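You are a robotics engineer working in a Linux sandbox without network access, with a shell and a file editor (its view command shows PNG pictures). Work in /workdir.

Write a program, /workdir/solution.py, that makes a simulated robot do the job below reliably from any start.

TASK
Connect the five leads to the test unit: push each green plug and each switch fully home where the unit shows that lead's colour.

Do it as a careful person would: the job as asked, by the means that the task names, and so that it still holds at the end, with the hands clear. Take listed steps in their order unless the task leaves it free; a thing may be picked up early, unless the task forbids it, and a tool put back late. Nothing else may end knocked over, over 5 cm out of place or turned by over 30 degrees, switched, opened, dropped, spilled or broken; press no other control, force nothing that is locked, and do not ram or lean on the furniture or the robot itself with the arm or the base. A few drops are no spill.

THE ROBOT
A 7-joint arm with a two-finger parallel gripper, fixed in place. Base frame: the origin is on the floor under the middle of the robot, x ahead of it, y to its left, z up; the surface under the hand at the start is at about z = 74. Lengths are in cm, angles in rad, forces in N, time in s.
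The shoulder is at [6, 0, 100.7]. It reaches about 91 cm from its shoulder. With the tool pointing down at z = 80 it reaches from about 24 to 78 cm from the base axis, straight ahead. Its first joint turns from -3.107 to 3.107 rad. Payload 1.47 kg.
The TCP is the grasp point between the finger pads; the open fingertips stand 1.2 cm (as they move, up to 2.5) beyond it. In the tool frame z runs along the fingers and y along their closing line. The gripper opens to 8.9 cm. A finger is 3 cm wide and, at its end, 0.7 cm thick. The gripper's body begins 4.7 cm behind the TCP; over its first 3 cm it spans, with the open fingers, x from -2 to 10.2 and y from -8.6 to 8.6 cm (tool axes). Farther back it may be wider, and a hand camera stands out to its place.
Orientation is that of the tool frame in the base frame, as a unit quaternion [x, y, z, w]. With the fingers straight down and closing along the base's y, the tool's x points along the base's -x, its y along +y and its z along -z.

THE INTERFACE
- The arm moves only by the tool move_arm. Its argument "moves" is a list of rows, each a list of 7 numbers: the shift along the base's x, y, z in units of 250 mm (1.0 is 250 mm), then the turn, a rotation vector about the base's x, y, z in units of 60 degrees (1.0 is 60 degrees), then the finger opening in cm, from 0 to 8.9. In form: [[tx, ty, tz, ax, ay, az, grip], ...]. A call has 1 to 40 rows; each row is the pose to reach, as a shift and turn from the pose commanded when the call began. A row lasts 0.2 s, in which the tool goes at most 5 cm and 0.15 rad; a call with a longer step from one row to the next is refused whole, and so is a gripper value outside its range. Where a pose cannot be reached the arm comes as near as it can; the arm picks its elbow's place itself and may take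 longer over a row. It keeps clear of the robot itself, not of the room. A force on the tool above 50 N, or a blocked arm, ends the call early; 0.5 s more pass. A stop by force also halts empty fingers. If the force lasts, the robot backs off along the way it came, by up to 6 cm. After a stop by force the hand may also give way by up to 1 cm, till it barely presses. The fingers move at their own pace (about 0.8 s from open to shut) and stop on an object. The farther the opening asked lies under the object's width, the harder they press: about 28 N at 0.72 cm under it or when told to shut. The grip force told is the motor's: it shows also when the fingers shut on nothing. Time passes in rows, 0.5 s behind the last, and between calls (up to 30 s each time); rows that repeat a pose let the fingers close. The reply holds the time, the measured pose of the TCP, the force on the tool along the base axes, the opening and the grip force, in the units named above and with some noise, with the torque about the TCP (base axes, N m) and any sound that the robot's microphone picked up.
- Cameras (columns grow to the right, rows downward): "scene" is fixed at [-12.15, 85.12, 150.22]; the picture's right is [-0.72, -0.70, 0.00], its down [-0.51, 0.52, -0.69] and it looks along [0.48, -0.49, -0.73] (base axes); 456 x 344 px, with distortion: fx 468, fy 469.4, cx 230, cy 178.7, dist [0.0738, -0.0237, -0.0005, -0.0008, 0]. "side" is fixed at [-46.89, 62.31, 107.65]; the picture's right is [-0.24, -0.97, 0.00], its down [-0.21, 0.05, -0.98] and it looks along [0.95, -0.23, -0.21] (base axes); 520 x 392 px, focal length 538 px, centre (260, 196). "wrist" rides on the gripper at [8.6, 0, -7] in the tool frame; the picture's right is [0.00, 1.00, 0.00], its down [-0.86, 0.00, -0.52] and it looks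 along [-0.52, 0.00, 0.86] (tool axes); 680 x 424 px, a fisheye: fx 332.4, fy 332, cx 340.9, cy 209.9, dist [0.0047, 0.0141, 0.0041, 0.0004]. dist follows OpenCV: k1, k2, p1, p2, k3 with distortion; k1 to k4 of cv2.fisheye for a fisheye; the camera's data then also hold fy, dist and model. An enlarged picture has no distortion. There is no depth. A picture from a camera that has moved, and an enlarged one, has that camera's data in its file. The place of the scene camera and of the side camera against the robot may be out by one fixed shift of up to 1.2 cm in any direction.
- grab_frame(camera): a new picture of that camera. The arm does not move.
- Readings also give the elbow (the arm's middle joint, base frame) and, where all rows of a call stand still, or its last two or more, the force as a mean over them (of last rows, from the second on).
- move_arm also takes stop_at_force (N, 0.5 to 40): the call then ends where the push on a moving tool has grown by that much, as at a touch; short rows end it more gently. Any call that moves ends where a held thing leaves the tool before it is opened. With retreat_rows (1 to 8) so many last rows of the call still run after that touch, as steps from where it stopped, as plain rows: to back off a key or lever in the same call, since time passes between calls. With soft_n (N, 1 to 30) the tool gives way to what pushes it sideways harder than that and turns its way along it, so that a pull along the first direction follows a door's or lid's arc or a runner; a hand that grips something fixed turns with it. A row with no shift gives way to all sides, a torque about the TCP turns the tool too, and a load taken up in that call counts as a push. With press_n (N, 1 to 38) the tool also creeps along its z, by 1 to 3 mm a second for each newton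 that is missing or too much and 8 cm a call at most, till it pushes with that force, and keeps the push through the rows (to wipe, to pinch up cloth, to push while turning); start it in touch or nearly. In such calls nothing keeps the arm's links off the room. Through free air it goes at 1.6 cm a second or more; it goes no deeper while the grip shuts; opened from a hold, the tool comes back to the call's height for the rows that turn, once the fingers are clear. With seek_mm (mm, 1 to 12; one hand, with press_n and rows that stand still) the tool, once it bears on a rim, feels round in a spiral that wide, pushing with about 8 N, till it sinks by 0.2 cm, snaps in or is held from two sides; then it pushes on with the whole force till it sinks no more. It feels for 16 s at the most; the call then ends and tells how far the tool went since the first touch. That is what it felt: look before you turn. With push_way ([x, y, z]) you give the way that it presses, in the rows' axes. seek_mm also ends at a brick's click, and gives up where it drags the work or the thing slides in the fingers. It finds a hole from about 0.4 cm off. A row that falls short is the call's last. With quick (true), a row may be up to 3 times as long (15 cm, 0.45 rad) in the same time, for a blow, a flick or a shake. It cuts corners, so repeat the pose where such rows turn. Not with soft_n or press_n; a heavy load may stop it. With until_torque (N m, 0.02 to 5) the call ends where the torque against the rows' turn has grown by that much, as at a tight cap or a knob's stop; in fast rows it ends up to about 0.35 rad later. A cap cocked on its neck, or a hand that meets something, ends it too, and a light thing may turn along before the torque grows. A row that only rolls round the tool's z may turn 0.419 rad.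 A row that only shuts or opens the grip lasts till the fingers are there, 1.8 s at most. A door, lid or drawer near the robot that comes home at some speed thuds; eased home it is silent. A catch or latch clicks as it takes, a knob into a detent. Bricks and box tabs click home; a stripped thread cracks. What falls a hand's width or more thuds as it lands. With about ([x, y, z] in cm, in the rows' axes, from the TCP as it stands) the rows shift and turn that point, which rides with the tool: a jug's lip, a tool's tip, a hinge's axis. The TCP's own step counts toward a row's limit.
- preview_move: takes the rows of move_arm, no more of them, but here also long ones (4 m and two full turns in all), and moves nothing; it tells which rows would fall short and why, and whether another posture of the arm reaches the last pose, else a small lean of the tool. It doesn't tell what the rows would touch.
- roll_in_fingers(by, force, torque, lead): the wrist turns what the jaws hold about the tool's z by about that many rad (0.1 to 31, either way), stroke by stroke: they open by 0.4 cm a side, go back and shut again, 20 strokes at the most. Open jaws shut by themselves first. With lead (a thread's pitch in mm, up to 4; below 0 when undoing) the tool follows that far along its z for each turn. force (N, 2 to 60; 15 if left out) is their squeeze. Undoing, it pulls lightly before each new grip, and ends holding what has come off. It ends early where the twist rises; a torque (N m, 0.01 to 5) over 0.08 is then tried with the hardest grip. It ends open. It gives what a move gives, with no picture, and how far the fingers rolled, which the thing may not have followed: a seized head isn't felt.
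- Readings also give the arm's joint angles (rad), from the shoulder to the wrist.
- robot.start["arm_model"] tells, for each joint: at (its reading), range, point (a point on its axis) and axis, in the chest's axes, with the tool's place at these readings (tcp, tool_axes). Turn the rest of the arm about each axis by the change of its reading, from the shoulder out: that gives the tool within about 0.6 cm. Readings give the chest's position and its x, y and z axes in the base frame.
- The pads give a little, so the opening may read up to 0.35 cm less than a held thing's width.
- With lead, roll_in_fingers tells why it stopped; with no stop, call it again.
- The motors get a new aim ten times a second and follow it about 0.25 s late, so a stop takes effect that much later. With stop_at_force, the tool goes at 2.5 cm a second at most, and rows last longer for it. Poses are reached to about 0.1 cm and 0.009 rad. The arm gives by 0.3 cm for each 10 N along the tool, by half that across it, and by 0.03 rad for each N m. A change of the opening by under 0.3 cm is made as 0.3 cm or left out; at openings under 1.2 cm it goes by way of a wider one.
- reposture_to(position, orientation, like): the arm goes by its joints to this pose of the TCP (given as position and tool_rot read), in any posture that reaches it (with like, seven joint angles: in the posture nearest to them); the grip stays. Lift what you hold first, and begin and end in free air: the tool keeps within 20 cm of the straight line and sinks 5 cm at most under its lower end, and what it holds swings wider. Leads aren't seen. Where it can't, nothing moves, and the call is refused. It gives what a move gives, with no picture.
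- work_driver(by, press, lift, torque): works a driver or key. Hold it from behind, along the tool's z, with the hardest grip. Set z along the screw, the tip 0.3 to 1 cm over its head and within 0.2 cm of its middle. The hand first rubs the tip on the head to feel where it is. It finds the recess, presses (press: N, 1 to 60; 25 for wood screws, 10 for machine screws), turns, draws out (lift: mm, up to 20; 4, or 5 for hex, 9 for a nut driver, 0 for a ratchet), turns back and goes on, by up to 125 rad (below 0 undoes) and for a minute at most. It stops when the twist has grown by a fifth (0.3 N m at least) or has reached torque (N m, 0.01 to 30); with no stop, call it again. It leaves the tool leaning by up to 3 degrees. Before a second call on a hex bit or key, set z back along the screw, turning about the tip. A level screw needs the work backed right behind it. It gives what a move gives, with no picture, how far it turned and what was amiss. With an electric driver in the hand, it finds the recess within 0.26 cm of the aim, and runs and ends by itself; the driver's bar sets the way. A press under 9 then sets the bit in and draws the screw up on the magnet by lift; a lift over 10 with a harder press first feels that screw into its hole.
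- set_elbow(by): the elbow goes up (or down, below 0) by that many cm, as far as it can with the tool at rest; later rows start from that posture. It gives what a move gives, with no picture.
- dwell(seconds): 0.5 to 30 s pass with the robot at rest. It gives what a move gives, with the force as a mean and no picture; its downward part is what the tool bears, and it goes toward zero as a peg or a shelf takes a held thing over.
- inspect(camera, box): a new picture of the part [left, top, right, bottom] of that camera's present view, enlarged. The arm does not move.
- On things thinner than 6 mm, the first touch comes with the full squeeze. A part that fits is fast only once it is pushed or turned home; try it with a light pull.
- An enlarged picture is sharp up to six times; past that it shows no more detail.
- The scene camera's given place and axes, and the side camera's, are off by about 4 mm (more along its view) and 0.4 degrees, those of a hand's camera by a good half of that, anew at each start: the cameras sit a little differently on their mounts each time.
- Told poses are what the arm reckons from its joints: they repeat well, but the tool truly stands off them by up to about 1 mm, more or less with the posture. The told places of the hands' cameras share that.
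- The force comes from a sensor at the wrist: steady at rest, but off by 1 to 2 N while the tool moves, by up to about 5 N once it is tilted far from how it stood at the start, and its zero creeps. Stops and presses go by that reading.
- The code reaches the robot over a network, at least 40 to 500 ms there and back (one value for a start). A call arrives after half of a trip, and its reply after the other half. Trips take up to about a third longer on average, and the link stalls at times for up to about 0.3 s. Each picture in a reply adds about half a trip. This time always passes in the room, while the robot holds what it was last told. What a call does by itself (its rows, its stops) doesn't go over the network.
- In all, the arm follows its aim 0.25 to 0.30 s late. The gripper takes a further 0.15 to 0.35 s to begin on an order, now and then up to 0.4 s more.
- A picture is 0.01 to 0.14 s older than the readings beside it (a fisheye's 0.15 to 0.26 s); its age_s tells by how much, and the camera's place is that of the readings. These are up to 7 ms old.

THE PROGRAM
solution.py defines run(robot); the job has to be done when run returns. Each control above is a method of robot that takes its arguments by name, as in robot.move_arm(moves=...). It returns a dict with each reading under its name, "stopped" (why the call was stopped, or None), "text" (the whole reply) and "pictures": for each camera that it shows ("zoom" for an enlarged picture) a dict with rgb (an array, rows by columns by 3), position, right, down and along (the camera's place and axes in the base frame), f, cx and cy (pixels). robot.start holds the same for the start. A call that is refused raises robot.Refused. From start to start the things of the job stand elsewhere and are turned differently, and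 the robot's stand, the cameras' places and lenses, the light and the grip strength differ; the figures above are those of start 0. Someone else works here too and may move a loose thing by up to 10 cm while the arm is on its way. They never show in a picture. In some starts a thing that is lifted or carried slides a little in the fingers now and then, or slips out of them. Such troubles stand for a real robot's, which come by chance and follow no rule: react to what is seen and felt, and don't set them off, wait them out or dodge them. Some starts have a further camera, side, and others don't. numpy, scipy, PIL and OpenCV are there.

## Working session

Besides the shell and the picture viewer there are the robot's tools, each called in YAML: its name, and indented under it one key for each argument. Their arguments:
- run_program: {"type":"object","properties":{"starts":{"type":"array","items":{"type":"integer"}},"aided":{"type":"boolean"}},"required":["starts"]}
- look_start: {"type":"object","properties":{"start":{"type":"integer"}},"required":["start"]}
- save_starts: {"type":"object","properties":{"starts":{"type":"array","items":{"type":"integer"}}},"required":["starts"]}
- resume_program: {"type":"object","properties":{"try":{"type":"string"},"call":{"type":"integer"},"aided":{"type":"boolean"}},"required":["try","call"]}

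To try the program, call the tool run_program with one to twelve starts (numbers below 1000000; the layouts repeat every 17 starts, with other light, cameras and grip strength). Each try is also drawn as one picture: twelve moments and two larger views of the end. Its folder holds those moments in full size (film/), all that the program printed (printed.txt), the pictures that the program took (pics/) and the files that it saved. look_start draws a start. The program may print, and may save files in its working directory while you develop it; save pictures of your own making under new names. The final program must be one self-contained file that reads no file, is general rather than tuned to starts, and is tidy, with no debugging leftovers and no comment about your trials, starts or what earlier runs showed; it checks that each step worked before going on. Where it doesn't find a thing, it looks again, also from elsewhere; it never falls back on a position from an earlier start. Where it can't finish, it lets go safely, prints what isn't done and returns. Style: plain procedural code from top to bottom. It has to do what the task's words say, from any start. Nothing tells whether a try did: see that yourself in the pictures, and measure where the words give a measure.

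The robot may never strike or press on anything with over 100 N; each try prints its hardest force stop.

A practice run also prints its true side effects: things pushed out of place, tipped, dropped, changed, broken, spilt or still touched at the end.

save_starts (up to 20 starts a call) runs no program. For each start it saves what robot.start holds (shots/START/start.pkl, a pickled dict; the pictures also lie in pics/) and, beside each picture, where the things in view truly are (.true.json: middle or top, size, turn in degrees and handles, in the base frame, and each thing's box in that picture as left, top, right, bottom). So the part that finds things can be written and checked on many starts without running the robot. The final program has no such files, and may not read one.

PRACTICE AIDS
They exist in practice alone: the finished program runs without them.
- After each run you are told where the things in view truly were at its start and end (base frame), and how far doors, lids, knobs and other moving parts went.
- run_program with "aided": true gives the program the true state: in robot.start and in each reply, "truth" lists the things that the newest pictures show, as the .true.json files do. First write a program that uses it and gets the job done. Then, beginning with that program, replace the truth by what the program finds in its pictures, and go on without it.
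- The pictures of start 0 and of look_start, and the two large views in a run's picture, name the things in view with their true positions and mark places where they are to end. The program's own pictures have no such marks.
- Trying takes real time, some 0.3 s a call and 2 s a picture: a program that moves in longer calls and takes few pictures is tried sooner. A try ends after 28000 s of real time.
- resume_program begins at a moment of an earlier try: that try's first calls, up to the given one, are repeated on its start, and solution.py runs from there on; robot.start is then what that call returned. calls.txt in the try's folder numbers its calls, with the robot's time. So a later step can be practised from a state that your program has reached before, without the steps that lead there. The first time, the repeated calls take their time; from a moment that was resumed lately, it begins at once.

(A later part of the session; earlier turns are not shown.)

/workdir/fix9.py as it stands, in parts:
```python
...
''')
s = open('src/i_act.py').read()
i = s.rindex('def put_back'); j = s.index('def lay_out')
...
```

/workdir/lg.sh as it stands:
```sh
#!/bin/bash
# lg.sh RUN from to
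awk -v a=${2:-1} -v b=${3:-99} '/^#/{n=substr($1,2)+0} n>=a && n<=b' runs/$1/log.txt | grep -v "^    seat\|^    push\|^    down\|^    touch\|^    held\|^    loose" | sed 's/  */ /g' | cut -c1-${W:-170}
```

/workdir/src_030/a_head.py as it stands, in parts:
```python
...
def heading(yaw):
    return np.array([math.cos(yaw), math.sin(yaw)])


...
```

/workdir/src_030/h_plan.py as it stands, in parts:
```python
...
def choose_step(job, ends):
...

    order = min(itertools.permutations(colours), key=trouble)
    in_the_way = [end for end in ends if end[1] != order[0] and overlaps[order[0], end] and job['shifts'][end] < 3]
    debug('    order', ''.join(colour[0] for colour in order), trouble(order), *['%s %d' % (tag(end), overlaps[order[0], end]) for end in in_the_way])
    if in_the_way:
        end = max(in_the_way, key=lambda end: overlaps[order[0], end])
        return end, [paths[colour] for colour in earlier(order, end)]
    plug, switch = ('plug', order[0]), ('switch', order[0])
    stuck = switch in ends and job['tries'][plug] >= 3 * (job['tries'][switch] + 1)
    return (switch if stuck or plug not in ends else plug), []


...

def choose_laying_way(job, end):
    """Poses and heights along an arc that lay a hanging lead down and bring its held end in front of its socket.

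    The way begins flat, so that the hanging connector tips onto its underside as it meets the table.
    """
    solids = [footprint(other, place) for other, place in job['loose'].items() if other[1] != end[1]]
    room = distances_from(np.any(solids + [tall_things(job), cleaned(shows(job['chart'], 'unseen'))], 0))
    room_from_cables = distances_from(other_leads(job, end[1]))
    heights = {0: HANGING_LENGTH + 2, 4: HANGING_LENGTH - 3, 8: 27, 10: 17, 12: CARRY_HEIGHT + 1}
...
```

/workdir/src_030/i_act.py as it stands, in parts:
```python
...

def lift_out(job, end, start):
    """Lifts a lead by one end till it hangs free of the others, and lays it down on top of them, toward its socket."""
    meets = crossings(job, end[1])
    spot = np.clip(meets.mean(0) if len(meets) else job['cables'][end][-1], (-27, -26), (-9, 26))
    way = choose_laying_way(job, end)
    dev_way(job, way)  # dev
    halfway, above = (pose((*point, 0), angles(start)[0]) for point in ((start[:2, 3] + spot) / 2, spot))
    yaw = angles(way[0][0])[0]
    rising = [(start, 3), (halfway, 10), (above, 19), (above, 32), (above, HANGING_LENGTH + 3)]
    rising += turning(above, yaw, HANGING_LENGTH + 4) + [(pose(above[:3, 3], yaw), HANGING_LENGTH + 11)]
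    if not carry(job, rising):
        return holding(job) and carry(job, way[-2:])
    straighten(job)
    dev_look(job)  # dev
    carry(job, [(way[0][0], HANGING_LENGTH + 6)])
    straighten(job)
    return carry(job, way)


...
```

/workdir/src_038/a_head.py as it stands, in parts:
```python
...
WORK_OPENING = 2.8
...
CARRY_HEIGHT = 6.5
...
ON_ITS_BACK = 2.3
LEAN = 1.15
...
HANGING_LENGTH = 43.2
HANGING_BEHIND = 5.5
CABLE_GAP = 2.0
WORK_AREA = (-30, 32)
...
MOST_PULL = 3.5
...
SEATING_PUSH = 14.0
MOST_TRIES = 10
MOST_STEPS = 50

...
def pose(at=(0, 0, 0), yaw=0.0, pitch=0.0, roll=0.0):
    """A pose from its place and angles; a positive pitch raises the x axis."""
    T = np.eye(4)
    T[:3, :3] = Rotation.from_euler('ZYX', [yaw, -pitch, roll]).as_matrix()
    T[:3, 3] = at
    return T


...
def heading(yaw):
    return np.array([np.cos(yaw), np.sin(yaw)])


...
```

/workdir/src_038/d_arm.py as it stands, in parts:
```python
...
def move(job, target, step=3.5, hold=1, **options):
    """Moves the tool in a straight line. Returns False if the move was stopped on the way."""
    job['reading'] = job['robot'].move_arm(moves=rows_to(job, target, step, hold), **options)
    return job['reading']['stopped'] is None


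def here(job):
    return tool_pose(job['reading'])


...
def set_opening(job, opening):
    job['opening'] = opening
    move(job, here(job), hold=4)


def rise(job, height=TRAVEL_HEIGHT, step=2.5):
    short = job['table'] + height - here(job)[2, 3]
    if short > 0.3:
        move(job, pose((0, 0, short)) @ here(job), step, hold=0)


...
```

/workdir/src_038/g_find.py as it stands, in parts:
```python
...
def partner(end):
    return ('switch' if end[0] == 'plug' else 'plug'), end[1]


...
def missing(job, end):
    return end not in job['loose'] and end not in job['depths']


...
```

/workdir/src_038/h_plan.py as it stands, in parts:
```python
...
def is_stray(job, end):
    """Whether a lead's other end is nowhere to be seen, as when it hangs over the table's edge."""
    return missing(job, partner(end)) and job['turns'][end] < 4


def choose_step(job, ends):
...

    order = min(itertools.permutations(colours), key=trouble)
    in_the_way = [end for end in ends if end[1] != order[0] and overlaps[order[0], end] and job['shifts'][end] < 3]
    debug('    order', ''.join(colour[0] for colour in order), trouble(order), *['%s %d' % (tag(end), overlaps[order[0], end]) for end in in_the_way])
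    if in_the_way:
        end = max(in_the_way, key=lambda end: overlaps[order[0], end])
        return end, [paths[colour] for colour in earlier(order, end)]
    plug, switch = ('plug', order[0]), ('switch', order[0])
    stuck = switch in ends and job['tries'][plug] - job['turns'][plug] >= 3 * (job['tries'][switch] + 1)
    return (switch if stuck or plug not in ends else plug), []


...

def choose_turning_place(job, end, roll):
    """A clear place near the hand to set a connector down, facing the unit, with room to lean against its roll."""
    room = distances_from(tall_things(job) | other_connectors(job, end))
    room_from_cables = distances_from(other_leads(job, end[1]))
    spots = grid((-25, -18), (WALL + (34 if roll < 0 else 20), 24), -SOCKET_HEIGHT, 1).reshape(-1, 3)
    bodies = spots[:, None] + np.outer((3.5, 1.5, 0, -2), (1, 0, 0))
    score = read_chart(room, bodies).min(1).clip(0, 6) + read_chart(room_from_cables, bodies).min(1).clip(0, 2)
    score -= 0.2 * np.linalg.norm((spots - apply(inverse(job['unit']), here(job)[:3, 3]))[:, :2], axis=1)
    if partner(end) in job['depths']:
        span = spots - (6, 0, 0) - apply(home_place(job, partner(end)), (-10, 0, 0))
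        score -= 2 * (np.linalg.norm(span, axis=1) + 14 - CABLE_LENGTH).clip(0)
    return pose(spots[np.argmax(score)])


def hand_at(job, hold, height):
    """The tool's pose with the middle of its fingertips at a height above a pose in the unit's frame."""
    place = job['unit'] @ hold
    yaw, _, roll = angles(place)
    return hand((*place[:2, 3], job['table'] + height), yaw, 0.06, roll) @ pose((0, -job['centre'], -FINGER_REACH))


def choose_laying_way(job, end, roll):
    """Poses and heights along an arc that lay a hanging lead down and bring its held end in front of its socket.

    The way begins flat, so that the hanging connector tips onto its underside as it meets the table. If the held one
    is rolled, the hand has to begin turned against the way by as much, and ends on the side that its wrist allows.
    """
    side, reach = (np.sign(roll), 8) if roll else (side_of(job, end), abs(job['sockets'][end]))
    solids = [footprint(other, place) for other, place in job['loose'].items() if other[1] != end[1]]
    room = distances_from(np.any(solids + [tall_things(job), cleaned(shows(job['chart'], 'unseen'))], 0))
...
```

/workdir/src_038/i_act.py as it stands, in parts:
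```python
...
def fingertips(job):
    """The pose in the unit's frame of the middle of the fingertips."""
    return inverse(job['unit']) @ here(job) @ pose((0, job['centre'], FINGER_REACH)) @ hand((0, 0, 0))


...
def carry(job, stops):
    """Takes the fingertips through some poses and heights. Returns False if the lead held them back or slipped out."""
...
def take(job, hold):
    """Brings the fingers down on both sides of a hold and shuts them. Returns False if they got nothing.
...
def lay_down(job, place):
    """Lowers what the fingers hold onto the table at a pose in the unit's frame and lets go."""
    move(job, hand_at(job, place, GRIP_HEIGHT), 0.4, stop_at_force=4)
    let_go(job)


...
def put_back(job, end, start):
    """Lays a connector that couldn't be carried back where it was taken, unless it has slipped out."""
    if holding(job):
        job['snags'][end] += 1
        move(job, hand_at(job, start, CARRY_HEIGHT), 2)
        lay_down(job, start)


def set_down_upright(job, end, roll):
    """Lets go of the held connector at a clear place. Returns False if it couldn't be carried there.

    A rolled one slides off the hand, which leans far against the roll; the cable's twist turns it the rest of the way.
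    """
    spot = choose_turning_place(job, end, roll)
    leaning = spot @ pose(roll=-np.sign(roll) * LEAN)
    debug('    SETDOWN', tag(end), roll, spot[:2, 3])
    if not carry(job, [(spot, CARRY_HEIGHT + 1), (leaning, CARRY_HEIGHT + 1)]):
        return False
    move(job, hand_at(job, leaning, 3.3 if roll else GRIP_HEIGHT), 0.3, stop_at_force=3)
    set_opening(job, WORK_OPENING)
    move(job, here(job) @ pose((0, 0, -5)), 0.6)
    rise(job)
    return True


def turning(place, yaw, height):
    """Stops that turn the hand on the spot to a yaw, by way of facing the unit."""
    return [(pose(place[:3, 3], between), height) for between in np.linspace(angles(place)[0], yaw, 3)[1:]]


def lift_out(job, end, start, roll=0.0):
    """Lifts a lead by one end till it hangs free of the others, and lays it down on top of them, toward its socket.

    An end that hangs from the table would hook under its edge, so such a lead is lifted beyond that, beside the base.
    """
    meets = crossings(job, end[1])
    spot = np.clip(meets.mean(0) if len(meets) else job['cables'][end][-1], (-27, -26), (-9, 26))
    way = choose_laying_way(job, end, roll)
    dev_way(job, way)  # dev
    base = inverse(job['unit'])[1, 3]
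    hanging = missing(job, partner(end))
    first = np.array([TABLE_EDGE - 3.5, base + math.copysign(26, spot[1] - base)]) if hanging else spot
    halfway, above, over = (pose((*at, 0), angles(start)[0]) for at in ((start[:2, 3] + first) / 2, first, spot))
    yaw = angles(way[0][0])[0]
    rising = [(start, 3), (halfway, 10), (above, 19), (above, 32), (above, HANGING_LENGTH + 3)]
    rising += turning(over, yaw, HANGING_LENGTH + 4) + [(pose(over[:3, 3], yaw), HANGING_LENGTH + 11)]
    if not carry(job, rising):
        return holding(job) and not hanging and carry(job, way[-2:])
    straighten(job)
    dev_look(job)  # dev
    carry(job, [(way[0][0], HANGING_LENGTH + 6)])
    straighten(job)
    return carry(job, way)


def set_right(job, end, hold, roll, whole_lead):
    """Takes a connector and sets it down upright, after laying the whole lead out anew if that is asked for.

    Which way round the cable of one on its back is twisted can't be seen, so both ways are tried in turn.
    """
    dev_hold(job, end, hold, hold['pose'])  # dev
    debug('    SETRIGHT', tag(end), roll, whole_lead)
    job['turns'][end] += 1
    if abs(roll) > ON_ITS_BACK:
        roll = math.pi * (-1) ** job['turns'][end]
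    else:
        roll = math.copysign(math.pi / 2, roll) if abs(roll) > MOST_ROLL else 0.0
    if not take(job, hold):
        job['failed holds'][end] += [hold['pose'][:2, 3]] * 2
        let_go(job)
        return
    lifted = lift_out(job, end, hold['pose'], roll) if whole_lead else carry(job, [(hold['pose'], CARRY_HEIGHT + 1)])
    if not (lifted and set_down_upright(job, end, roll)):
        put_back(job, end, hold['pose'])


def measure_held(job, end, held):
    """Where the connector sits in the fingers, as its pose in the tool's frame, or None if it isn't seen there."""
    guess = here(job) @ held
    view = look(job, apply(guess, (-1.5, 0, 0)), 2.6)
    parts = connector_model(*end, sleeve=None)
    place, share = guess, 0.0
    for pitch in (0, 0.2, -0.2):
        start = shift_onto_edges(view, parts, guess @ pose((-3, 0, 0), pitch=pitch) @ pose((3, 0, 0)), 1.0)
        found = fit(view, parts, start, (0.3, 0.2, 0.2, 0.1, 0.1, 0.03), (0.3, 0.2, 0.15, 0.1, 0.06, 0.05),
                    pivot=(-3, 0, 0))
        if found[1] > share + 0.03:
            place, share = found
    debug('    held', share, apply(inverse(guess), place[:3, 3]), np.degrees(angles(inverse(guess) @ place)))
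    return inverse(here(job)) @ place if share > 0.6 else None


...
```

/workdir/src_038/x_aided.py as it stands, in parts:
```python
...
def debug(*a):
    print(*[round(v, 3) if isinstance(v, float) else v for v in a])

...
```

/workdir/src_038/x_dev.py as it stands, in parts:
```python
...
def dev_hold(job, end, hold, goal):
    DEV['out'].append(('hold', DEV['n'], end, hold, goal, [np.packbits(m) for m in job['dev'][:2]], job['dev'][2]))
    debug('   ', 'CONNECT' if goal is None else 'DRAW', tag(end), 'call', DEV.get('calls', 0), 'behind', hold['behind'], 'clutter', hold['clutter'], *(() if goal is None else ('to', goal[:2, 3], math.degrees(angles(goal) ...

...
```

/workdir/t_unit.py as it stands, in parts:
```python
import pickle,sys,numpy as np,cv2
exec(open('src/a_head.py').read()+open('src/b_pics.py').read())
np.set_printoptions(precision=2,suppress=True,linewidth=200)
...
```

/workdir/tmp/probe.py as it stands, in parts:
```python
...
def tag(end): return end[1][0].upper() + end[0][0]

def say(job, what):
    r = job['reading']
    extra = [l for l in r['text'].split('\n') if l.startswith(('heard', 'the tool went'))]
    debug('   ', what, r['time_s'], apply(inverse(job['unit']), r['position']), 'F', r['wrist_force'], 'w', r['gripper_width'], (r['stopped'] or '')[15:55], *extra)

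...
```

```bash
cd /workdir; W=170 ./lg.sh 038_start129 14 40 | grep -v straighten | head -120; cat t_y2.py
```

```text
#14 call 427 t 1434 in: Rp 0.86 Yp 0.85 Op 0.79 Ys 0.78 Os 0.78 | lost: []
 Rs score 1.0 share 0.97 [-20.02 -10.26 -3.45] [-69.44 0.18 -0.19]
 CONNECT Rs call 430 behind 3.45 clutter 0.0
 grip 1456.3 [-19.96 -10.15 -1.03] F [0.6, 0.3, -0.7] w 1.6 
#15 call 474 t 1523 in: Rp 0.86 Yp 0.85 Op 0.78 Rs 0.81 Ys 0.82 Os 0.80 | lost: []
 order bw 1.0
 Bp score 0.99 share 0.95 [-25.43 -4.55 -3.26] [ 9.76 0.41 179.62]
 Bp score 0.99 share 0.93 [-25.4 -4.56 -3.23] [ 10.22 0.24 -179.91]
 DRAW Bp call 479 behind 3.6 clutter 0.0 to [-25.4 -4.56] 10.22
 SETRIGHT Bp -3.14 False
#16 call 492 t 1556 in: Rp 0.86 Yp 0.84 Op 0.80 Rs 0.82 Ys 0.78 Os 0.78 | lost: []
 order bw 2.0
 Bp score 1.0 share 0.95 [-25.56 -4.76 -3.25] [ 6.81 0.08 179.35]
 Bp score 1.0 share 0.91 [-25.5 -4.74 -3.24] [ 7.29 0.37 179.96]
 DRAW Bp call 497 behind 5.1 clutter 0.0 to [-29.98 -7.59] 41.71
 grip 1583.2 [-27.17 -4.93 -1.07] F [0.8, 0.6, -1.0] w 1.41 
 !! stopped 1586.3 [-29.23 -5.57 -0.26] F [0.7, 0.2, -1.7] w 1.41 3: the force on the tool changed by as m
#17 call 516 t 1600 in: Rp 0.83 Yp 0.82 Op 0.80 Rs 0.81 Ys 0.79 Os 0.78 | lost: ['Bp']
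#18 call 533 t 1627 in: Rp 0.82 Yp 0.83 Op 0.80 Rs 0.83 Ys 0.79 Os 0.79 | lost: []
 order wb 1.0
 Wp score 0.98 share 0.98 [-27.86 4.46 -3.28] [66.6 -0.15 -0.18]
 DRAW Wp call 536 behind 4.6 clutter 0.0 to [-29.85 -0.13] 66.6
 grip 1650.6 [-28.34 3.41 -1.05] F [1.1, 0.1, -0.9] w 1.41 
#19 call 555 t 1669 in: Rp 0.84 Yp 0.83 Op 0.78 Rs 0.83 Ys 0.78 Os 0.77 | lost: ['Bp']
#20 call 573 t 1696 in: Rp 0.84 Yp 0.84 Op 0.79 Rs 0.81 Ys 0.79 Os 0.78 | lost: []
 order wb 2.0
 Wp score 1.0 share 0.99 [-29.39 0.88 -3.09] [66.55 -4.19 -0.06]
 CONNECT Wp call 576 behind 3.6 clutter 0.0
 grip 1716.9 [-29.48 0.79 -1.07] F [0.7, 0.3, -1.0] w 1.41 
 LIFT (-23 -22 92°) (-22 -11 78°) (-18 -1 65°) (-15 4 58°) (-12 8 52°)
#21 call 634 t 1830 in: Rp 0.84 Yp 0.83 Wp 0.80 Op 0.78 Rs 0.82 Ys 0.79 Os 0.78 | lost: ['Bp']
#22 call 651 t 1855 in: Rp 0.84 Yp 0.83 Wp 0.80 Op 0.77 Rs 0.81 Ys 0.78 Os 0.76 | lost: []
 Ws score 0.99 share 1.0 [-23.57 -17.84 -3.4 ] [-79.29 -2.05 0.31]
 CONNECT Ws call 654 behind 3.45 clutter 0.0
 grip 1878.4 [-23.48 -17.68 -1.08] F [0.7, 0.4, -1.7] w 1.6 
 !! SLIP at Ws h28
#23 call 673 t 1907 in: Rp 0.81 Yp 0.81 Wp 0.81 Op 0.78 Rs 0.80 Ys 0.79 Os 0.79 | lost: []
 Ws score 0.99 share 0.98 [ -7.93 -10.21 -3.5 ] [-47.46 0.84 0.19]
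 CONNECT Ws call 676 behind 3.45 clutter 0.0
 grip 1928.2 [ -7.98 -10.08 -1.06] F [0.4, 0.5, -1.5] w 1.6 
#24 call 717 t 1989 in: Rp 0.83 Yp 0.82 Wp 0.80 Op 0.79 Rs 0.81 Ws 0.78 Ys 0.78 Os 0.76 | lost: []
 order b 3.0
 Bp score 0.98 share 0.99 [-27.57 -5.23 -3.24] [ 10.77 0.38 179.62]
 Bp score 0.98 share 0.98 [-27.59 -5.24 -3.22] [ 11.2 0.27 179.76]
 DRAW Bp call 722 behind 6.1 clutter 0.0 to [-29.94 -9.72] 91.37
 grip 2015.0 [-30.14 -5.7 -1.11] F [0.3, 0.9, -1.6] w 1.41 
#25 call 742 t 2042 in: Rp 0.85 Yp 0.82 Wp 0.80 Op 0.78 Rs 0.83 Ws 0.83 Ys 0.79 Os 0.80 | lost: []
 order b 4.0
 Bp score 1.0 share 0.98 [-30.01 -7.17 -3.28] [ 89.13 0.5 180. ]
 Bp score 1.0 share 0.97 [-30.01 -7.13 -3.24] [ 89.37 -0.13 -179.62]
 DRAW Bp call 747 behind 3.6 clutter 0.0 to [-30.01 -7.13] 89.37
 SETRIGHT Bp -3.14 True
 grip 2067.0 [-30. -7.31 -1.06] F [0.4, 0.5, -1.5] w 1.41 
 LIFT (-26 28 77°) (-31 17 106°) (-24 6 74°) (-17 -1 28°) (-12 -8 -17°)
 SETDOWN Bp -3.14 [-25. -5.]
 !! stopped 2160.8 [-25.02 -7.25 4.61] F [2.1, 1.0, 0.6] w 1.41 10: the force on the tool changed by as 
#26 call 782 t 2183 in: Rp 0.84 Yp 0.82 Wp 0.80 Op 0.78 Rs 0.82 Ws 0.81 Ys 0.76 Os 0.78 | lost: []
 order b 5.0
 Bp score 1.0 share 0.98 [-30.07 -6.79 -3.27] [ 68.81 0.34 179.87]
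 Bp score 1.0 share 0.97 [-30.05 -6.76 -3.23] [ 68.99 -0.16 -179.74]
 DRAW Bp call 788 behind 3.6 clutter 0.0 to [-30.05 -6.76] 68.99
 SETRIGHT Bp -3.14 False
 grip 2211.1 [-30.19 -6.85 -1.11] F [0.3, 0.8, -1.2] w 1.41 
 SETDOWN Bp 3.14 [-25. -7.]
#27 call 809 t 2240 in: Rp 0.84 Yp 0.83 Wp 0.83 Op 0.81 Rs 0.81 Ws 0.82 Ys 0.80 Os 0.79 | lost: []
 order b 6.0
 Bp score 1.0 share 1.0 [-25.24 -8.21 -3.27] [ 15.83 -0.09 179.73]
 Bp score 1.0 share 0.96 [-25.22 -8.19 -3.23] [ 16.24 0.4 -179.82]
 DRAW Bp call 814 behind 3.6 clutter 0.0 to [-25.22 -8.19] 16.24
 SETRIGHT Bp -3.14 False
 grip 2266.7 [-25.41 -8.18 -1.02] F [0.0, 0.8, -1.7] w 1.41 
 SETDOWN Bp -3.14 [-25. -6.]
 !! stopped 2275.5 [-25.13 -8.34 4.55] F [2.4, 1.2, 1.1] w 1.41 10: the force on the tool changed by as 
#28 call 835 t 2295 in: Rp 0.83 Yp 0.82 Wp 0.80 Op 0.78 Rs 0.82 Ws 0.81 Ys 0.79 Os 0.78 | lost: []
 order b 7.0
 Bp score 1.0 share 0.99 [-25.29 -8.18 -3.24] [ 16.32 -0.1 179.74]
 Bp score 1.0 share 0.99 [-25.27 -8.15 -3.21] [ 16.65 0.2 -179.82]
 DRAW Bp call 840 behind 11.1 clutter 0.0 to [-32.84 -13.93] 85.41
 grip 2322.7 [-32.68 -9.91 -1.4 ] F [-0.2, 0.9, -0.9] w 0.23 
#29 call 859 t 2348 in: Rp 0.88 Yp 0.87 Wp 0.80 Op 0.78 Rs 0.82 Ws 0.81 Ys 0.79 Os 0.78 | lost: []
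 order b 8.0
 Bs score 0.99 share 1.0 [-34.61 -1.97 -3.45] [52.2 4.38 0.25]
 DRAW Bs call 863 behind 3.45 clutter 1.35 to [-27.86 -13.05] 120.96
#30 call 877 t 2379 in: Rp 0.84 Yp 0.82 Wp 0.91 Op 0.89 Rs 0.81 Ws 0.82 Ys 0.78 Os 0.81 | lost: []
 order b 8.0
 Bp score 0.99 share 0.99 [-32.71 -6.64 -3.26] [ 98.62 0.54 179.82]
 Bp score 0.99 share 0.95 [-32.7 -6.68 -3.24] [ 98.26 0.32 179.5 ]
 DRAW Bp call 882 behind 3.6 clutter 0.0 to [-32.7 -6.68] 98.26
 SETRIGHT Bp 3.13 True
 grip 2406.9 [-32.82 -6.84 -1.05] F [0.3, 0.6, -1.1] w 1.41 
 LIFT (-26 -28 -77°) (-31 -17 -106°) (-24 -6 -74°) (-17 1 -28°) (-12 8 17°)
 SETDOWN Bp 3.14 [-21. 8.]
#31 call 918 t 2506 in: Rp 0.82 Yp 0.81 Wp 0.81 Op 0.79 Rs 0.80 Ws 0.81 Ys 0.79 Os 0.79 | lost: []
 order b 9.0
 Bp score 0.98 share 0.99 [-21.05 6.81 -3.25] [ 24. 0.27 -179.6 ]
 Bp score 0.98 share 0.8 [-21.06 6.82 -3.29] [ 23.79 0.38 179.96]
 DRAW Bp call 923 behind 3.6 clutter 0.0 to [-21.05 6.81] 24.0
 SETRIGHT Bp -3.13 False
 grip 2531.6 [-21.21 6.79 -1.07] F [-0.1, 0.8, -1.0] w 1.41 
 SETDOWN Bp -3.14 [-21. 7.]
 !! stopped 2540.3 [-21.06 4.57 4.62] F [1.9, 1.4, 0.7] w 1.41 10: the force on the tool changed by as 
#32 call 944 t 2560 in: Rp 0.84 Yp 0.83 Wp 0.84 Op 0.81 Rs 0.83 Ws 0.82 Ys 0.77 Os 0.78 | lost: []
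 order b 10.0
 Bs score 1.0 share 0.99 [-26.72 -3.76 -3.48] [-96.44 1.62 0.1 ]
 DRAW Bs call 947 behind 3.45 clutter 0.0 to [-26.72 -3.76] -96.44
 SETRIGHT Bs 0.0 True
 grip 2582.6 [-26.62 -3.62 -1.08] F [-0.2, 1.4, -1.7] w 1.6 
 LIFT (-26 23 -126°) (-29 12 -90°) (-24 2 -53°) (-20 -1 -35°) (-15 -4 -17°)
 SETDOWN Bs 0.0 [-24. -6.]
#33 call 983 t 2678 in: Rp 0.85 Yp 0.84 Wp 0.80 Op 0.79 Rs 0.81 Ws 0.82 Ys 0.78 Os 0.79 | lost: []
 order b 10.0
 Bs score 0.61 share 1.0 [-23.91 -6.13 -2.64] [-34.91 2.85 -89.22]
 Bs score 0.61 share 0.99 [-23.91 -6.15 -2.77] [-34.77 -0.16 -88.47]
 DRAW Bs call 988 behind 3.45 clutter 0.0 to [-23.91 -6.15] -34.77
 SETRIGHT Bs -1.54 True
 grip 2702.6 [-24.05 -6. -1.06] F [-0.6, 1.2, -0.7] w 0.99 
 LIFT (-22 22 -13°) (-24 13 16°) (-20 2 14°) (-16 -3 -2°) (-12 -8 -17°)
 SETDOWN Bs -1.57 [-24. -8.]
 !! stopped 2777.7 [-24.1 -10.36 4.49] F [1.9, 1.5, 1.7] w 0.99 10: the force on the tool changed by as 
#34 call 1024 t 2797 in: Rp 0.83 Yp 0.81 Wp 0.79 Op 0.77 Rs 0.79 Ws 0.83 Ys 0.81 Os 0.81 | lost: []
exec(open('dev.py').read())
run=sys.argv[1]; job,out=pickle.load(open(run+'/out.pkl','rb'))
import json
def lst(k): 
    z=sorted([f for f in os.listdir(run+'/pics') if k in f and f.endswith('png')],key=lambda f:int(f.split('_')[0]))
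    return z,np.array([json.load(open(f'{run}/pics/{f[:-4]}.json'))['position'] for f in z])
z,P=lst('zoom'); w,W=lst('wrist')
def find(v,z,P,k):
    raw=v['pose']@inverse(job['mount'])
    while np.linalg.norm(P[k]-raw[:3,3])>0.05: k+=1
    return k
ims=[];tops=[];k=0;j=0
want=list(map(int,sys.argv[2].split(',')))
for o in out:
    if o[0]=='survey':
        vs=[]
        for v in o[2]:
            j=find(v,w,W,j); vs.append(dict(v,rgb=np.ascontiguousarray(cv2.imread(f'{run}/pics/{w[j]}')[...,::-1]))); j+=1
        if o[1] in want:
            T=np.array([sample(v['rgb'],project(v,apply(job['unit'],chart_points()))) for v in vs]); d=[]
            for v in vs:
                eye=eye_of(job,v); tool=inverse(job['unit'])@v['pose']@inverse(job['camera']@job['mount'])
                seen=in_picture(v,project(v,apply(job['unit'],chart_points())))&~shadow(OPEN_FINGERS,tool,eye)
                d.append(np.linalg.norm(chart_points()-eye,axis=-1)+1000*~seen)
            im=np.take_along_axis(T,np.argmin(d,0)[None,...,None],0)[0][::-1,::-1][60:480,140:820].copy(); cv2.putText(im,'#%d'%o[1],(4,20),0,0.6,(255,255,0),2); tops.append(im)
    if o[0]=='close':
        k=find(o[4],z,P,k); f=z[k]; k+=1
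        if o[2][0]=='switch' and o[2][1] in sys.argv[3:]:
            im=cv2.resize(cv2.imread(f'{run}/pics/{f}')[...,::-1][60:-200,130:-130],(226,226),interpolation=cv2.INTER_AREA)
            cv2.putText(im,'#%d %s r%.0f'%(o[1],tag(o[2]),np.degrees(angles(o[5])[2])),(3,15),0,0.55,(255,255,0),1); ims.append(im)
sheet(tops,2)
if ims:
    sheet(ims,6,'tmp/b.png'); a=cv2.imread('tmp/a.png'); b=cv2.imread('tmp/b.png'); cv2.imwrite('tmp/a.png',np.vstack([a[:,:b.shape[1]],b]))
```

```bash
cd /workdir; cat src/x_roll.py; for r in 033_start6 034_start6 036_start6 037_start10 037_start12 037_start6; do echo "== $r"; grep -v "straighten\|seat\|loose\|down\|grip\|LIFT" runs/$r/log.txt | sed 's/  */ /g' | cut -c1-120 | head -14; done; head -5 runs/038_start129/calls.txt; wc -l runs/038_start129/calls.txt
```

```text
def run(robot):
    job = new_job(robot)
    dev_begin(job)
    survey_unit(job); survey_table(job, SURVEY_SPOTS)
    def see(end):
        seen = examine(job, end); job['loose'][end] = seen['place']
        return seen['place'], list_holds(job, end, seen)
    def freest(kind):
        return max((e for e in job['loose'] if e[0] == kind), key=lambda e: read_chart(distances_from(other_connectors(job, e)), grip_point(e, job['loose'][e])) - 5 * len(crossings(job, e[1])) - 0.1 * abs(job['loose'][e][1, 3]))
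    p = freest('plug'); s = partner(p)
    place, holds = see(p)
    take(job, holds[0]); lift_out(job, p, holds[0]['pose']); lay_down(job, fingertips(job))
    survey_table(job, SURVEY_SPOTS)
    for sign in (1, 1, -1, -1):
        place, holds = see(p); turn_upright(job, p, holds[0], sign)
    place, holds = see(p)
    survey_table(job, SURVEY_SPOTS)
    KINDS['switch']['lean'] = 1.1
    for sign in (1, 1):
        place, holds = see(s); turn_upright(job, s, holds[0], sign)
    see(s)
    survey_table(job, SURVEY_SPOTS)
    dev_end(job)
== 033_start6
unit [56.21 -1.11 78.05] -0.03 0.99 ['red', 'blue', 'yellow', 'white', 'orange', 'blue', 'red', 'white', 'yellow', 'oran
#1 call 13 t 19 in: | lost: []
 Rp score 0.98 share 1.0 [-7.13 13.46 -3.32] [-20.04 0.06 0.24]
 want 1.57
 ROLL -1.57 call 16
 on top 39.9 [-9.12 14.84 -0.24] F [-0.2, 0.0, 0.5] w 0.0 21: the force on the tool changed by as 
 rolled 43.7 [-9.91 12.7 -0.25] F [0.0, 0.0, 0.2] w 0.0 
 Rp score 1.0 share 1.0 [-7.06 13.35 -3.32] [-20.18 0.09 0.25]
 want 0
 ROLL 0.0 call 26
 on top 63.0 [-9.25 14.11 -0.21] F [0.1, 0.2, 0.5] w 0.0 20: the force on the tool changed by as 
 rolled 64.0 [-9.25 14.11 -0.21] F [0.2, 0.1, 0.5] w 0.0 
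 Rp score 0.98 share 1.0 [-7.08 13.36 -3.33] [-20.16 0.06 0.24]
 want -1.57
== 034_start6
unit [56.23 -1.12 78.05] -0.02 0.99 ['red', 'blue', 'yellow', 'white', 'orange', 'blue', 'red', 'white', 'yellow', 'oran
#1 call 13 t 19 in: | lost: []
 Rp score 0.98 share 1.0 [-7.15 13.46 -3.33] [-20.07 0.08 0.17]
 want 1.57
 ROLL -1.57 call 16
 on top 41.4 [-9.17 14.76 -0.23] F [0.2, 0.1, 0.3] w 0.0 21: the force on the tool changed by as 
 pressed 43.2 [-9.15 14.8 -0.23] F [-0.8, 0.3, 4.4] w 0.0 
 rolled 47.1 [-9.91 12.71 -0.27] F [0.1, -0.2, 3.5] w 0.0 
 Rp score 0.98 share 1.0 [-7.13 13.42 -3.32] [-18.57 0.05 0.49]
 want 0
 ROLL 0.01 call 29
 on top 63.5 [-9.32 14.15 -0.23] F [-0.1, 0.1, 0.6] w 0.0 20: the force on the tool changed by as 
 pressed 65.4 [-9.29 14.2 -0.27] F [0.2, 0.1, 3.7] w 0.0 
 rolled 66.4 [-9.29 14.2 -0.27] F [0.2, 0.2, 3.6] w 0.0 
== 036_start6
unit [56.21 -1.12 78.06] -0.03 0.99 ['red', 'blue', 'yellow', 'white', 'orange', 'blue', 'red', 'white', 'yellow', 'oran
#1 call 13 t 19 in: | lost: []
#2 call 20 t 32 in: | lost: []
 Yp score 1.0 share 0.99 [ -9.82 -20.71 -3.33] [1.24 0.11 0.12]
 want 1
 DRAW Yp call 23 behind 8.6 clutter 0.0 to [-27. -3.] 0.0
 touch 51.2 [-14.94 -20.81 -1.47] F [0.0, 0.3, 0.1] w 1.51 8: the force on the tool changed by as m
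 leaning 75.5 [-26.82 -5.35 -0.77] F [-0.8, 0.3, 0.2] w 0.29 33: the force on the tool changed by as 
#3 call 49 t 91 in: | lost: []
 Yp score 1.0 share 1.0 [-19.71 -2.11 -3.22] [31.56 2.76 20.17]
 want 0
 DRAW Yp call 53 behind 8.6 clutter 0.0 to [-27. -3.] 0.0
 touch 114.1 [-24.1 -4.74 -1.47] F [0.2, 0.0, 0.1] w 1.51 9: the force on the tool changed by as m
 leaning 131.2 [-26.88 -0.67 -0.76] F [0.7, -0.3, 1.4] w 0.23 33: the force on the tool changed by as 
== 037_start10
unit [50.96 49.52 77.97] 45.09 0.99 ['red', 'blue', 'yellow', 'white', 'orange', 'blue', 'red', 'white', 'yellow', 'oran
#1 call 11 t 15 in: | lost: []
 Yp score 1.0 share 0.99 [ -6.11 -23.37 -3.27] [16.07 0.02 -0.24]
 leaning 53.3 [-17. -7.58 0.35] F [-0.4, 0.2, -0.2] w 1.39 
 Yp score 0.98 share 1.0 [-14.89 -12.93 -3.25] [25.85 -0.38 -0.18]
RES scramble -66 3.2 from 0 -> 0
 leaning 87.5 [-17.08 -7.68 0.15] F [0.2, 0.2, -0.4] w 1.39 
 Yp score 1.0 share 0.99 [-14.34 -13.33 -3.23] [20.7 -0.45 -0.03]
RES scramble -66 3.2 from 0 -> 0
 leaning 122.4 [-17.08 -12.23 0.45] F [0.3, 0.0, -0.2] w 1.39 
 Yp score 1.0 share 0.99 [-18.52 -7.53 -3.29] [46.71 -0.4 -0.63]
RES scramble 66 3.4 from 0 -> -1
 leaning 156.9 [-17.09 -5.73 0.28] F [0.1, -0.1, -0.2] w 1.39 
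 Yp score 0.99 share 1.0 [-15.66 -10.8 -3.25] [12.11 -0.4 -0.13]
== 037_start12
unit [54.62 39.07 78.09] 44.87 1.0 ['red', 'blue', 'yellow', 'white', 'orange', 'blue', 'red', 'white', 'yellow', 'orang
#1 call 12 t 18 in: | lost: []
 Yp score 1.0 share 1.0 [ -6.95 -18.62 -3.28] [ 7.53 0.03 -0.08]
 leaning 57.5 [-17.05 -10.29 0.36] F [0.0, 0.3, -0.1] w 1.4 
 Yp score 1.0 share 1.0 [-17.95 -6.82 -3.29] [52.28 0.1 -0.17]
RES scramble 66 3.3 from 0 -> 0
 leaning 92.8 [-17.07 -9.31 3.87] F [-0.1, 0.2, -0.3] w 1.4 
 Yp score 1.0 share 1.0 [-18.08 -5.49 -3.27] [67.23 0.11 0.03]
RES scramble 66 6.9 from 0 -> 0
 leaning 130.1 [-17.1 -3.66 1.68] F [-0.3, -0.1, -0.7] w 1.4 
 Yp score 1.0 share 1.0 [-14.77 -8.21 -3.3 ] [15.01 -0.23 0.69]
RES scramble -66 4.7 from 0 -> 1
 leaning 168.2 [-17.02 -5.51 1.99] F [0.0, 0.0, -0.4] w 1.4 
 Yp score 1.0 share 0.98 [-15.19 -8.95 -3.28] [15.18 -0.17 -0.19]
== 037_start6
unit [56.21 -1.11 78.05] -0.03 0.99 ['red', 'blue', 'yellow', 'white', 'orange', 'blue', 'red', 'white', 'yellow', 'oran
#1 call 13 t 19 in: | lost: []
 Yp score 1.0 share 1.0 [ -9.8 -20.72 -3.3 ] [1.28 0.12 0.21]
 leaning 58.3 [-20.16 -5.71 3.93] F [1.0, -0.1, -0.1] w 1.4 
 !! 30 heard: thud
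 Yp score 0.98 share 0.97 [-17.9 -10.75 -3.06] [41.35 -3.41 -9.43]
RES scramble -66 6.9 from 0 -> -9
 leaning 92.8 [-20.08 -10.25 2.98] F [-0.6, 0.0, -0.7] w 1.4 
 Yp score 0.98 share 0.99 [-21.54 -6.39 -3.31] [56.24 -0.07 -0.15]
RES scramble 66 6.0 from -9 -> 0
 leaning 125.0 [-19.14 -7.3 3.65] F [-0.3, -0.1, -0.7] w 1.44 
 Yp score 1.0 share 0.99 [-20.95 -5.06 -3.32] [59.27 -0.15 -0.12]
RES scramble 66 6.6 from 0 -> 0
 leaning 160.8 [-18.05 -0.71 0.58] F [1.0, -0.1, -0.1] w 1.4 
1 5.2 s move_arm
2 7.0 s reposture_to
3 8.8 s move_arm
4 10.1 s move_arm
5 10.4 s grab_frame
1420 runs/038_start129/calls.txt
```

```bash
cd /workdir; python3 t_y2.py runs/038_start129 2,3,24,26,31,33 blue; python3 -c "
from PIL import Image; print(Image.open('tmp/a.png').size)"
```

```text
(1356, 1712)
```

View /workdir/tmp/a.png

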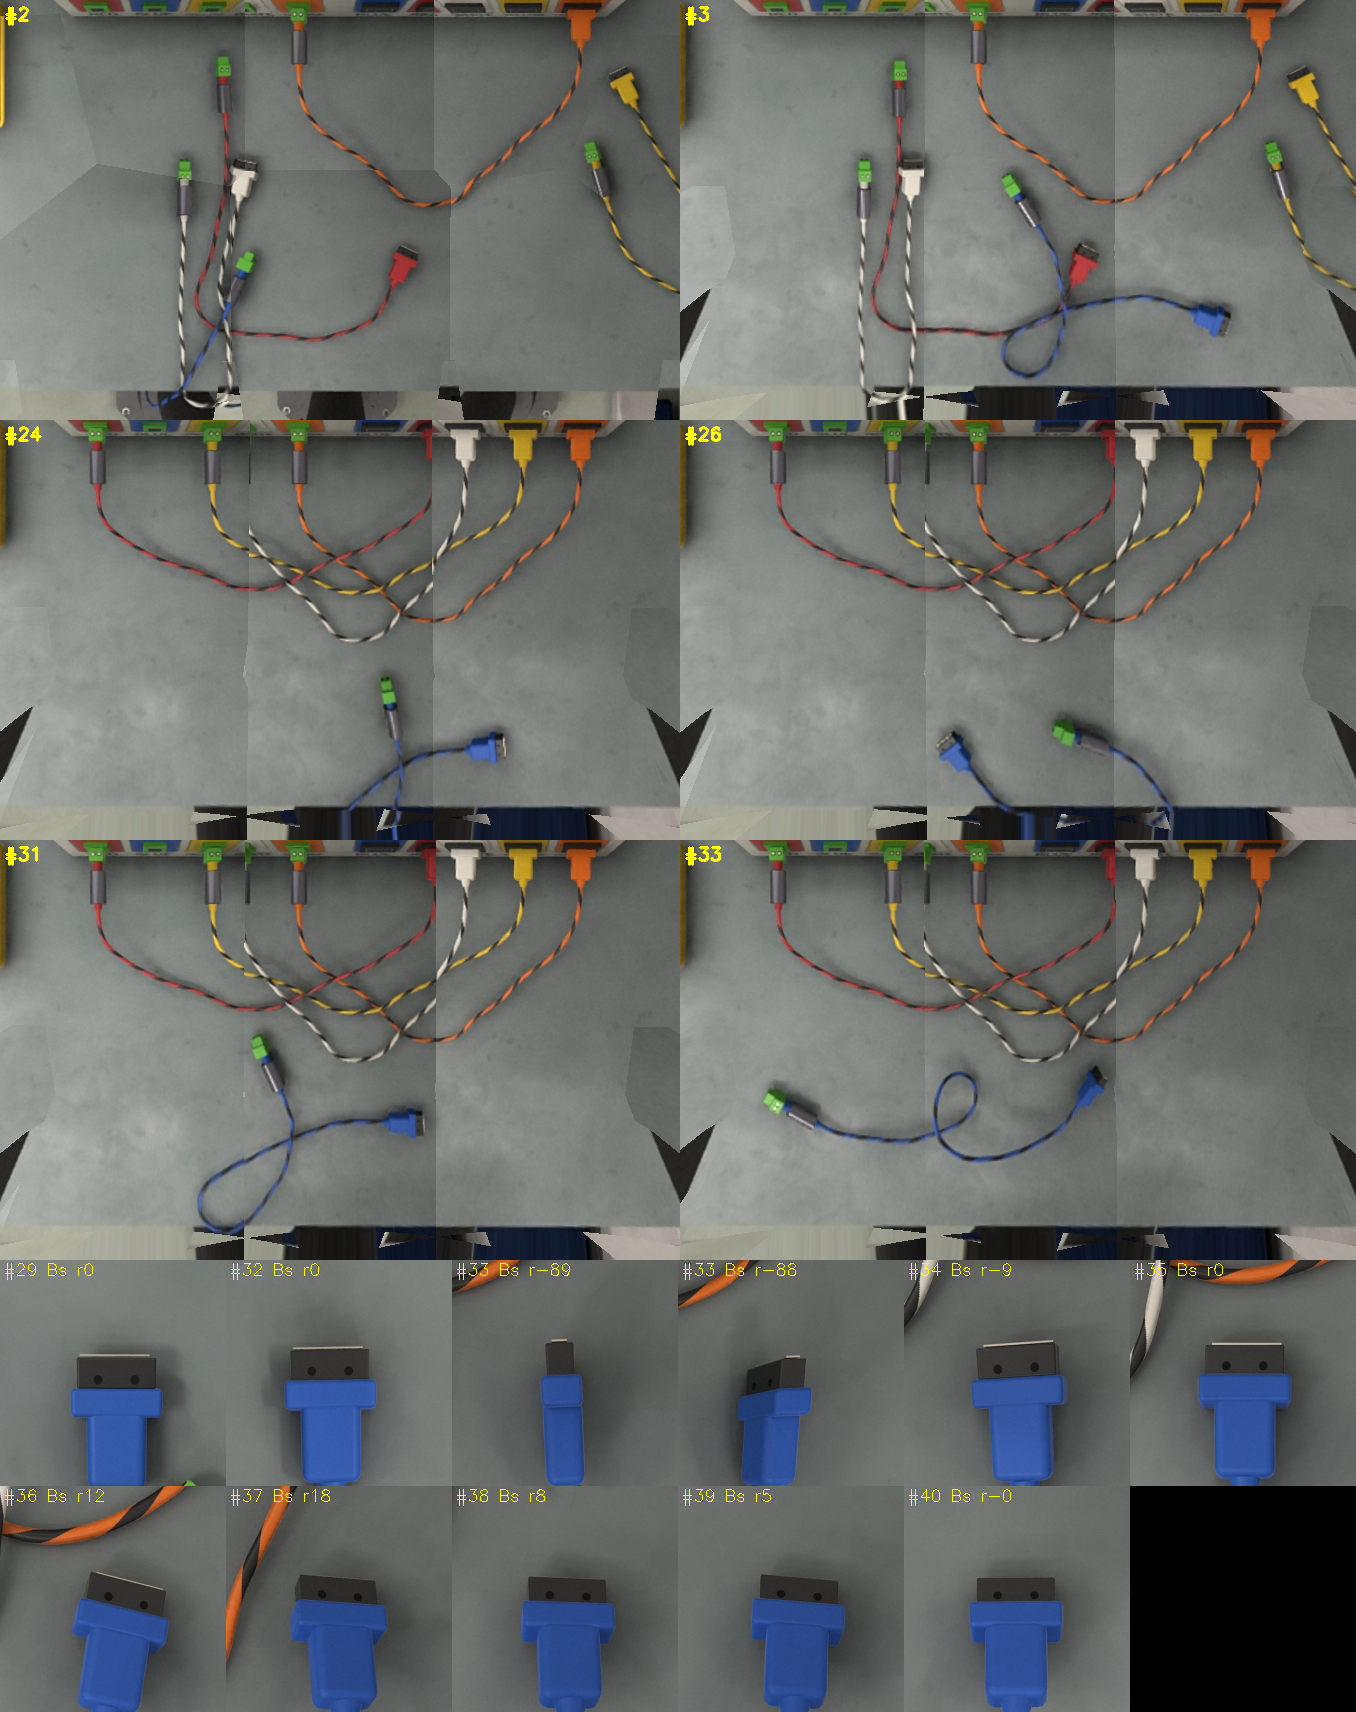

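```bash
cd /workdir; cat > fix10.py <<'EOF'
from ed import *
import re
old = open('src_030/h_plan.py').read()
way = old[old.index('def choose_laying_way'):].rstrip('\n') + '\n'
s = open('src/h_plan.py').read()
s = s[:s.index('def choose_laying_way')] + way
s = s.replace("return missing(job, partner(end)) and job['turns'][end] < 4", "return missing(job, partner(end)) and job['tries'][end] < 5")
s = s.replace("job['tries'][plug] - job['turns'][plug] >= 3", "job['tries'][plug] >= 3")
s = s.replace('''def choose_turning_place(job, end, roll):
    """A clear place near the hand to set a connector down, facing the unit, with room to lean against its roll."""''',
'''def choose_turning_place(job, end, lean):
    """A clear place near the hand to set a connector down, facing the unit, with room for the hand to lean."""''')
s = s.replace("(34 if roll < 0 else 20)", "(34 if lean > 0 else 20)")
open('src/h_plan.py', 'w').write(s)

s = open('src/a_head.py').read()
s = s.replace("HANGING_BEHIND = 5.5\n", "").replace("np.array([np.cos(yaw), np.sin(yaw)])", "np.array([math.cos(yaw), math.sin(yaw)])")
s = s.replace("MOST_TRIES = 10", "MOST_TRIES = 13").replace("MOST_STEPS = 50", "MOST_STEPS = 60")
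open('src/a_head.py', 'w').write(s)

s = open('src/i_act.py').read()
a, b = s.index('def set_down_upright'), s.index('def turning(')
s = s[:a] + '''def tip_over(job, end, roll):
    """Lets the held connector slide off the hand, which leans against its roll; the cable's twist does the rest.

    For one on its back, the hand leans to each side in turn. Returns False if it couldn't be carried to a clear place.
    """
    lean = LEAN * (-np.sign(roll) if abs(roll) < ON_ITS_BACK else (-1) ** job['tries'][end])
    spot = choose_turning_place(job, end, lean)
    debug('    TIP', tag(end), roll, lean, spot[:2, 3])
    if not carry(job, [(fingertips(job), CARRY_HEIGHT + 1), (spot, CARRY_HEIGHT + 1)]):
        return False
    leaning = spot @ pose(roll=lean)
    if move(job, hand_at(job, leaning, CARRY_HEIGHT + 1), 0.6, stop_at_force=MOST_PULL + 6):
        move(job, hand_at(job, leaning, 3.3), 0.3, stop_at_force=3)
    say(job, 'leaning')  # dev
    set_opening(job, WORK_OPENING)
    move(job, here(job) @ pose((0, 0, -5)), 0.6)
    rise(job)
    return True


''' + s[b:]
s = s.replace("def lift_out(job, end, start, roll=0.0):", "def lift_out(job, end, start):").replace("choose_laying_way(job, end, roll)", "choose_laying_way(job, end)")
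a, b = s.index('def set_right'), s.index('def measure_held')
s = s[:a] + '''def lay_out_anew(job, end, hold):
    """Lifts a whole lead by one end and lays it down again."""
    dev_hold(job, end, hold, hold['pose'])  # dev
    debug('    SETRIGHT', tag(end), 0, True)
    if not take(job, end, hold):
        return
    if lift_out(job, end, hold['pose']):
        lay_down(job, fingertips(job))
    else:
        put_back(job, end, hold['pose'])


def turn_upright(job, end, hold, roll):
    dev_hold(job, end, hold, hold['pose'])  # dev
    debug('    SETRIGHT', tag(end), roll, False)
    if take(job, end, hold) and not tip_over(job, end, roll):
        put_back(job, end, hold['pose'])


''' + s[b:]
open('src/i_act.py', 'w').write(s)
EOF
grep -n "take(" src/*.py | grep -v x_
```

```text
src/i_act.py:31:def take(job, hold):
src/i_act.py:72:    if not take(job, hold):
src/i_act.py:152:    if not take(job, hold):
src/i_act.py:248:    taken = take(job, hold) and abs(job['reading']['gripper_width'] - KINDS[end[0]]['width']) < 0.25
src/i_act.py:274:    if take(job, {'pose': pose((depth + size['grip'], y, 0)), 'height': SOCKET_HEIGHT - 0.3, 'opening': BODY_OPENING}):
src/i_act.py:286:    if holds and take(job, hold := min(holds, key=lambda hold: hold['clutter'] - 0.02 * hold['behind'])):
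```

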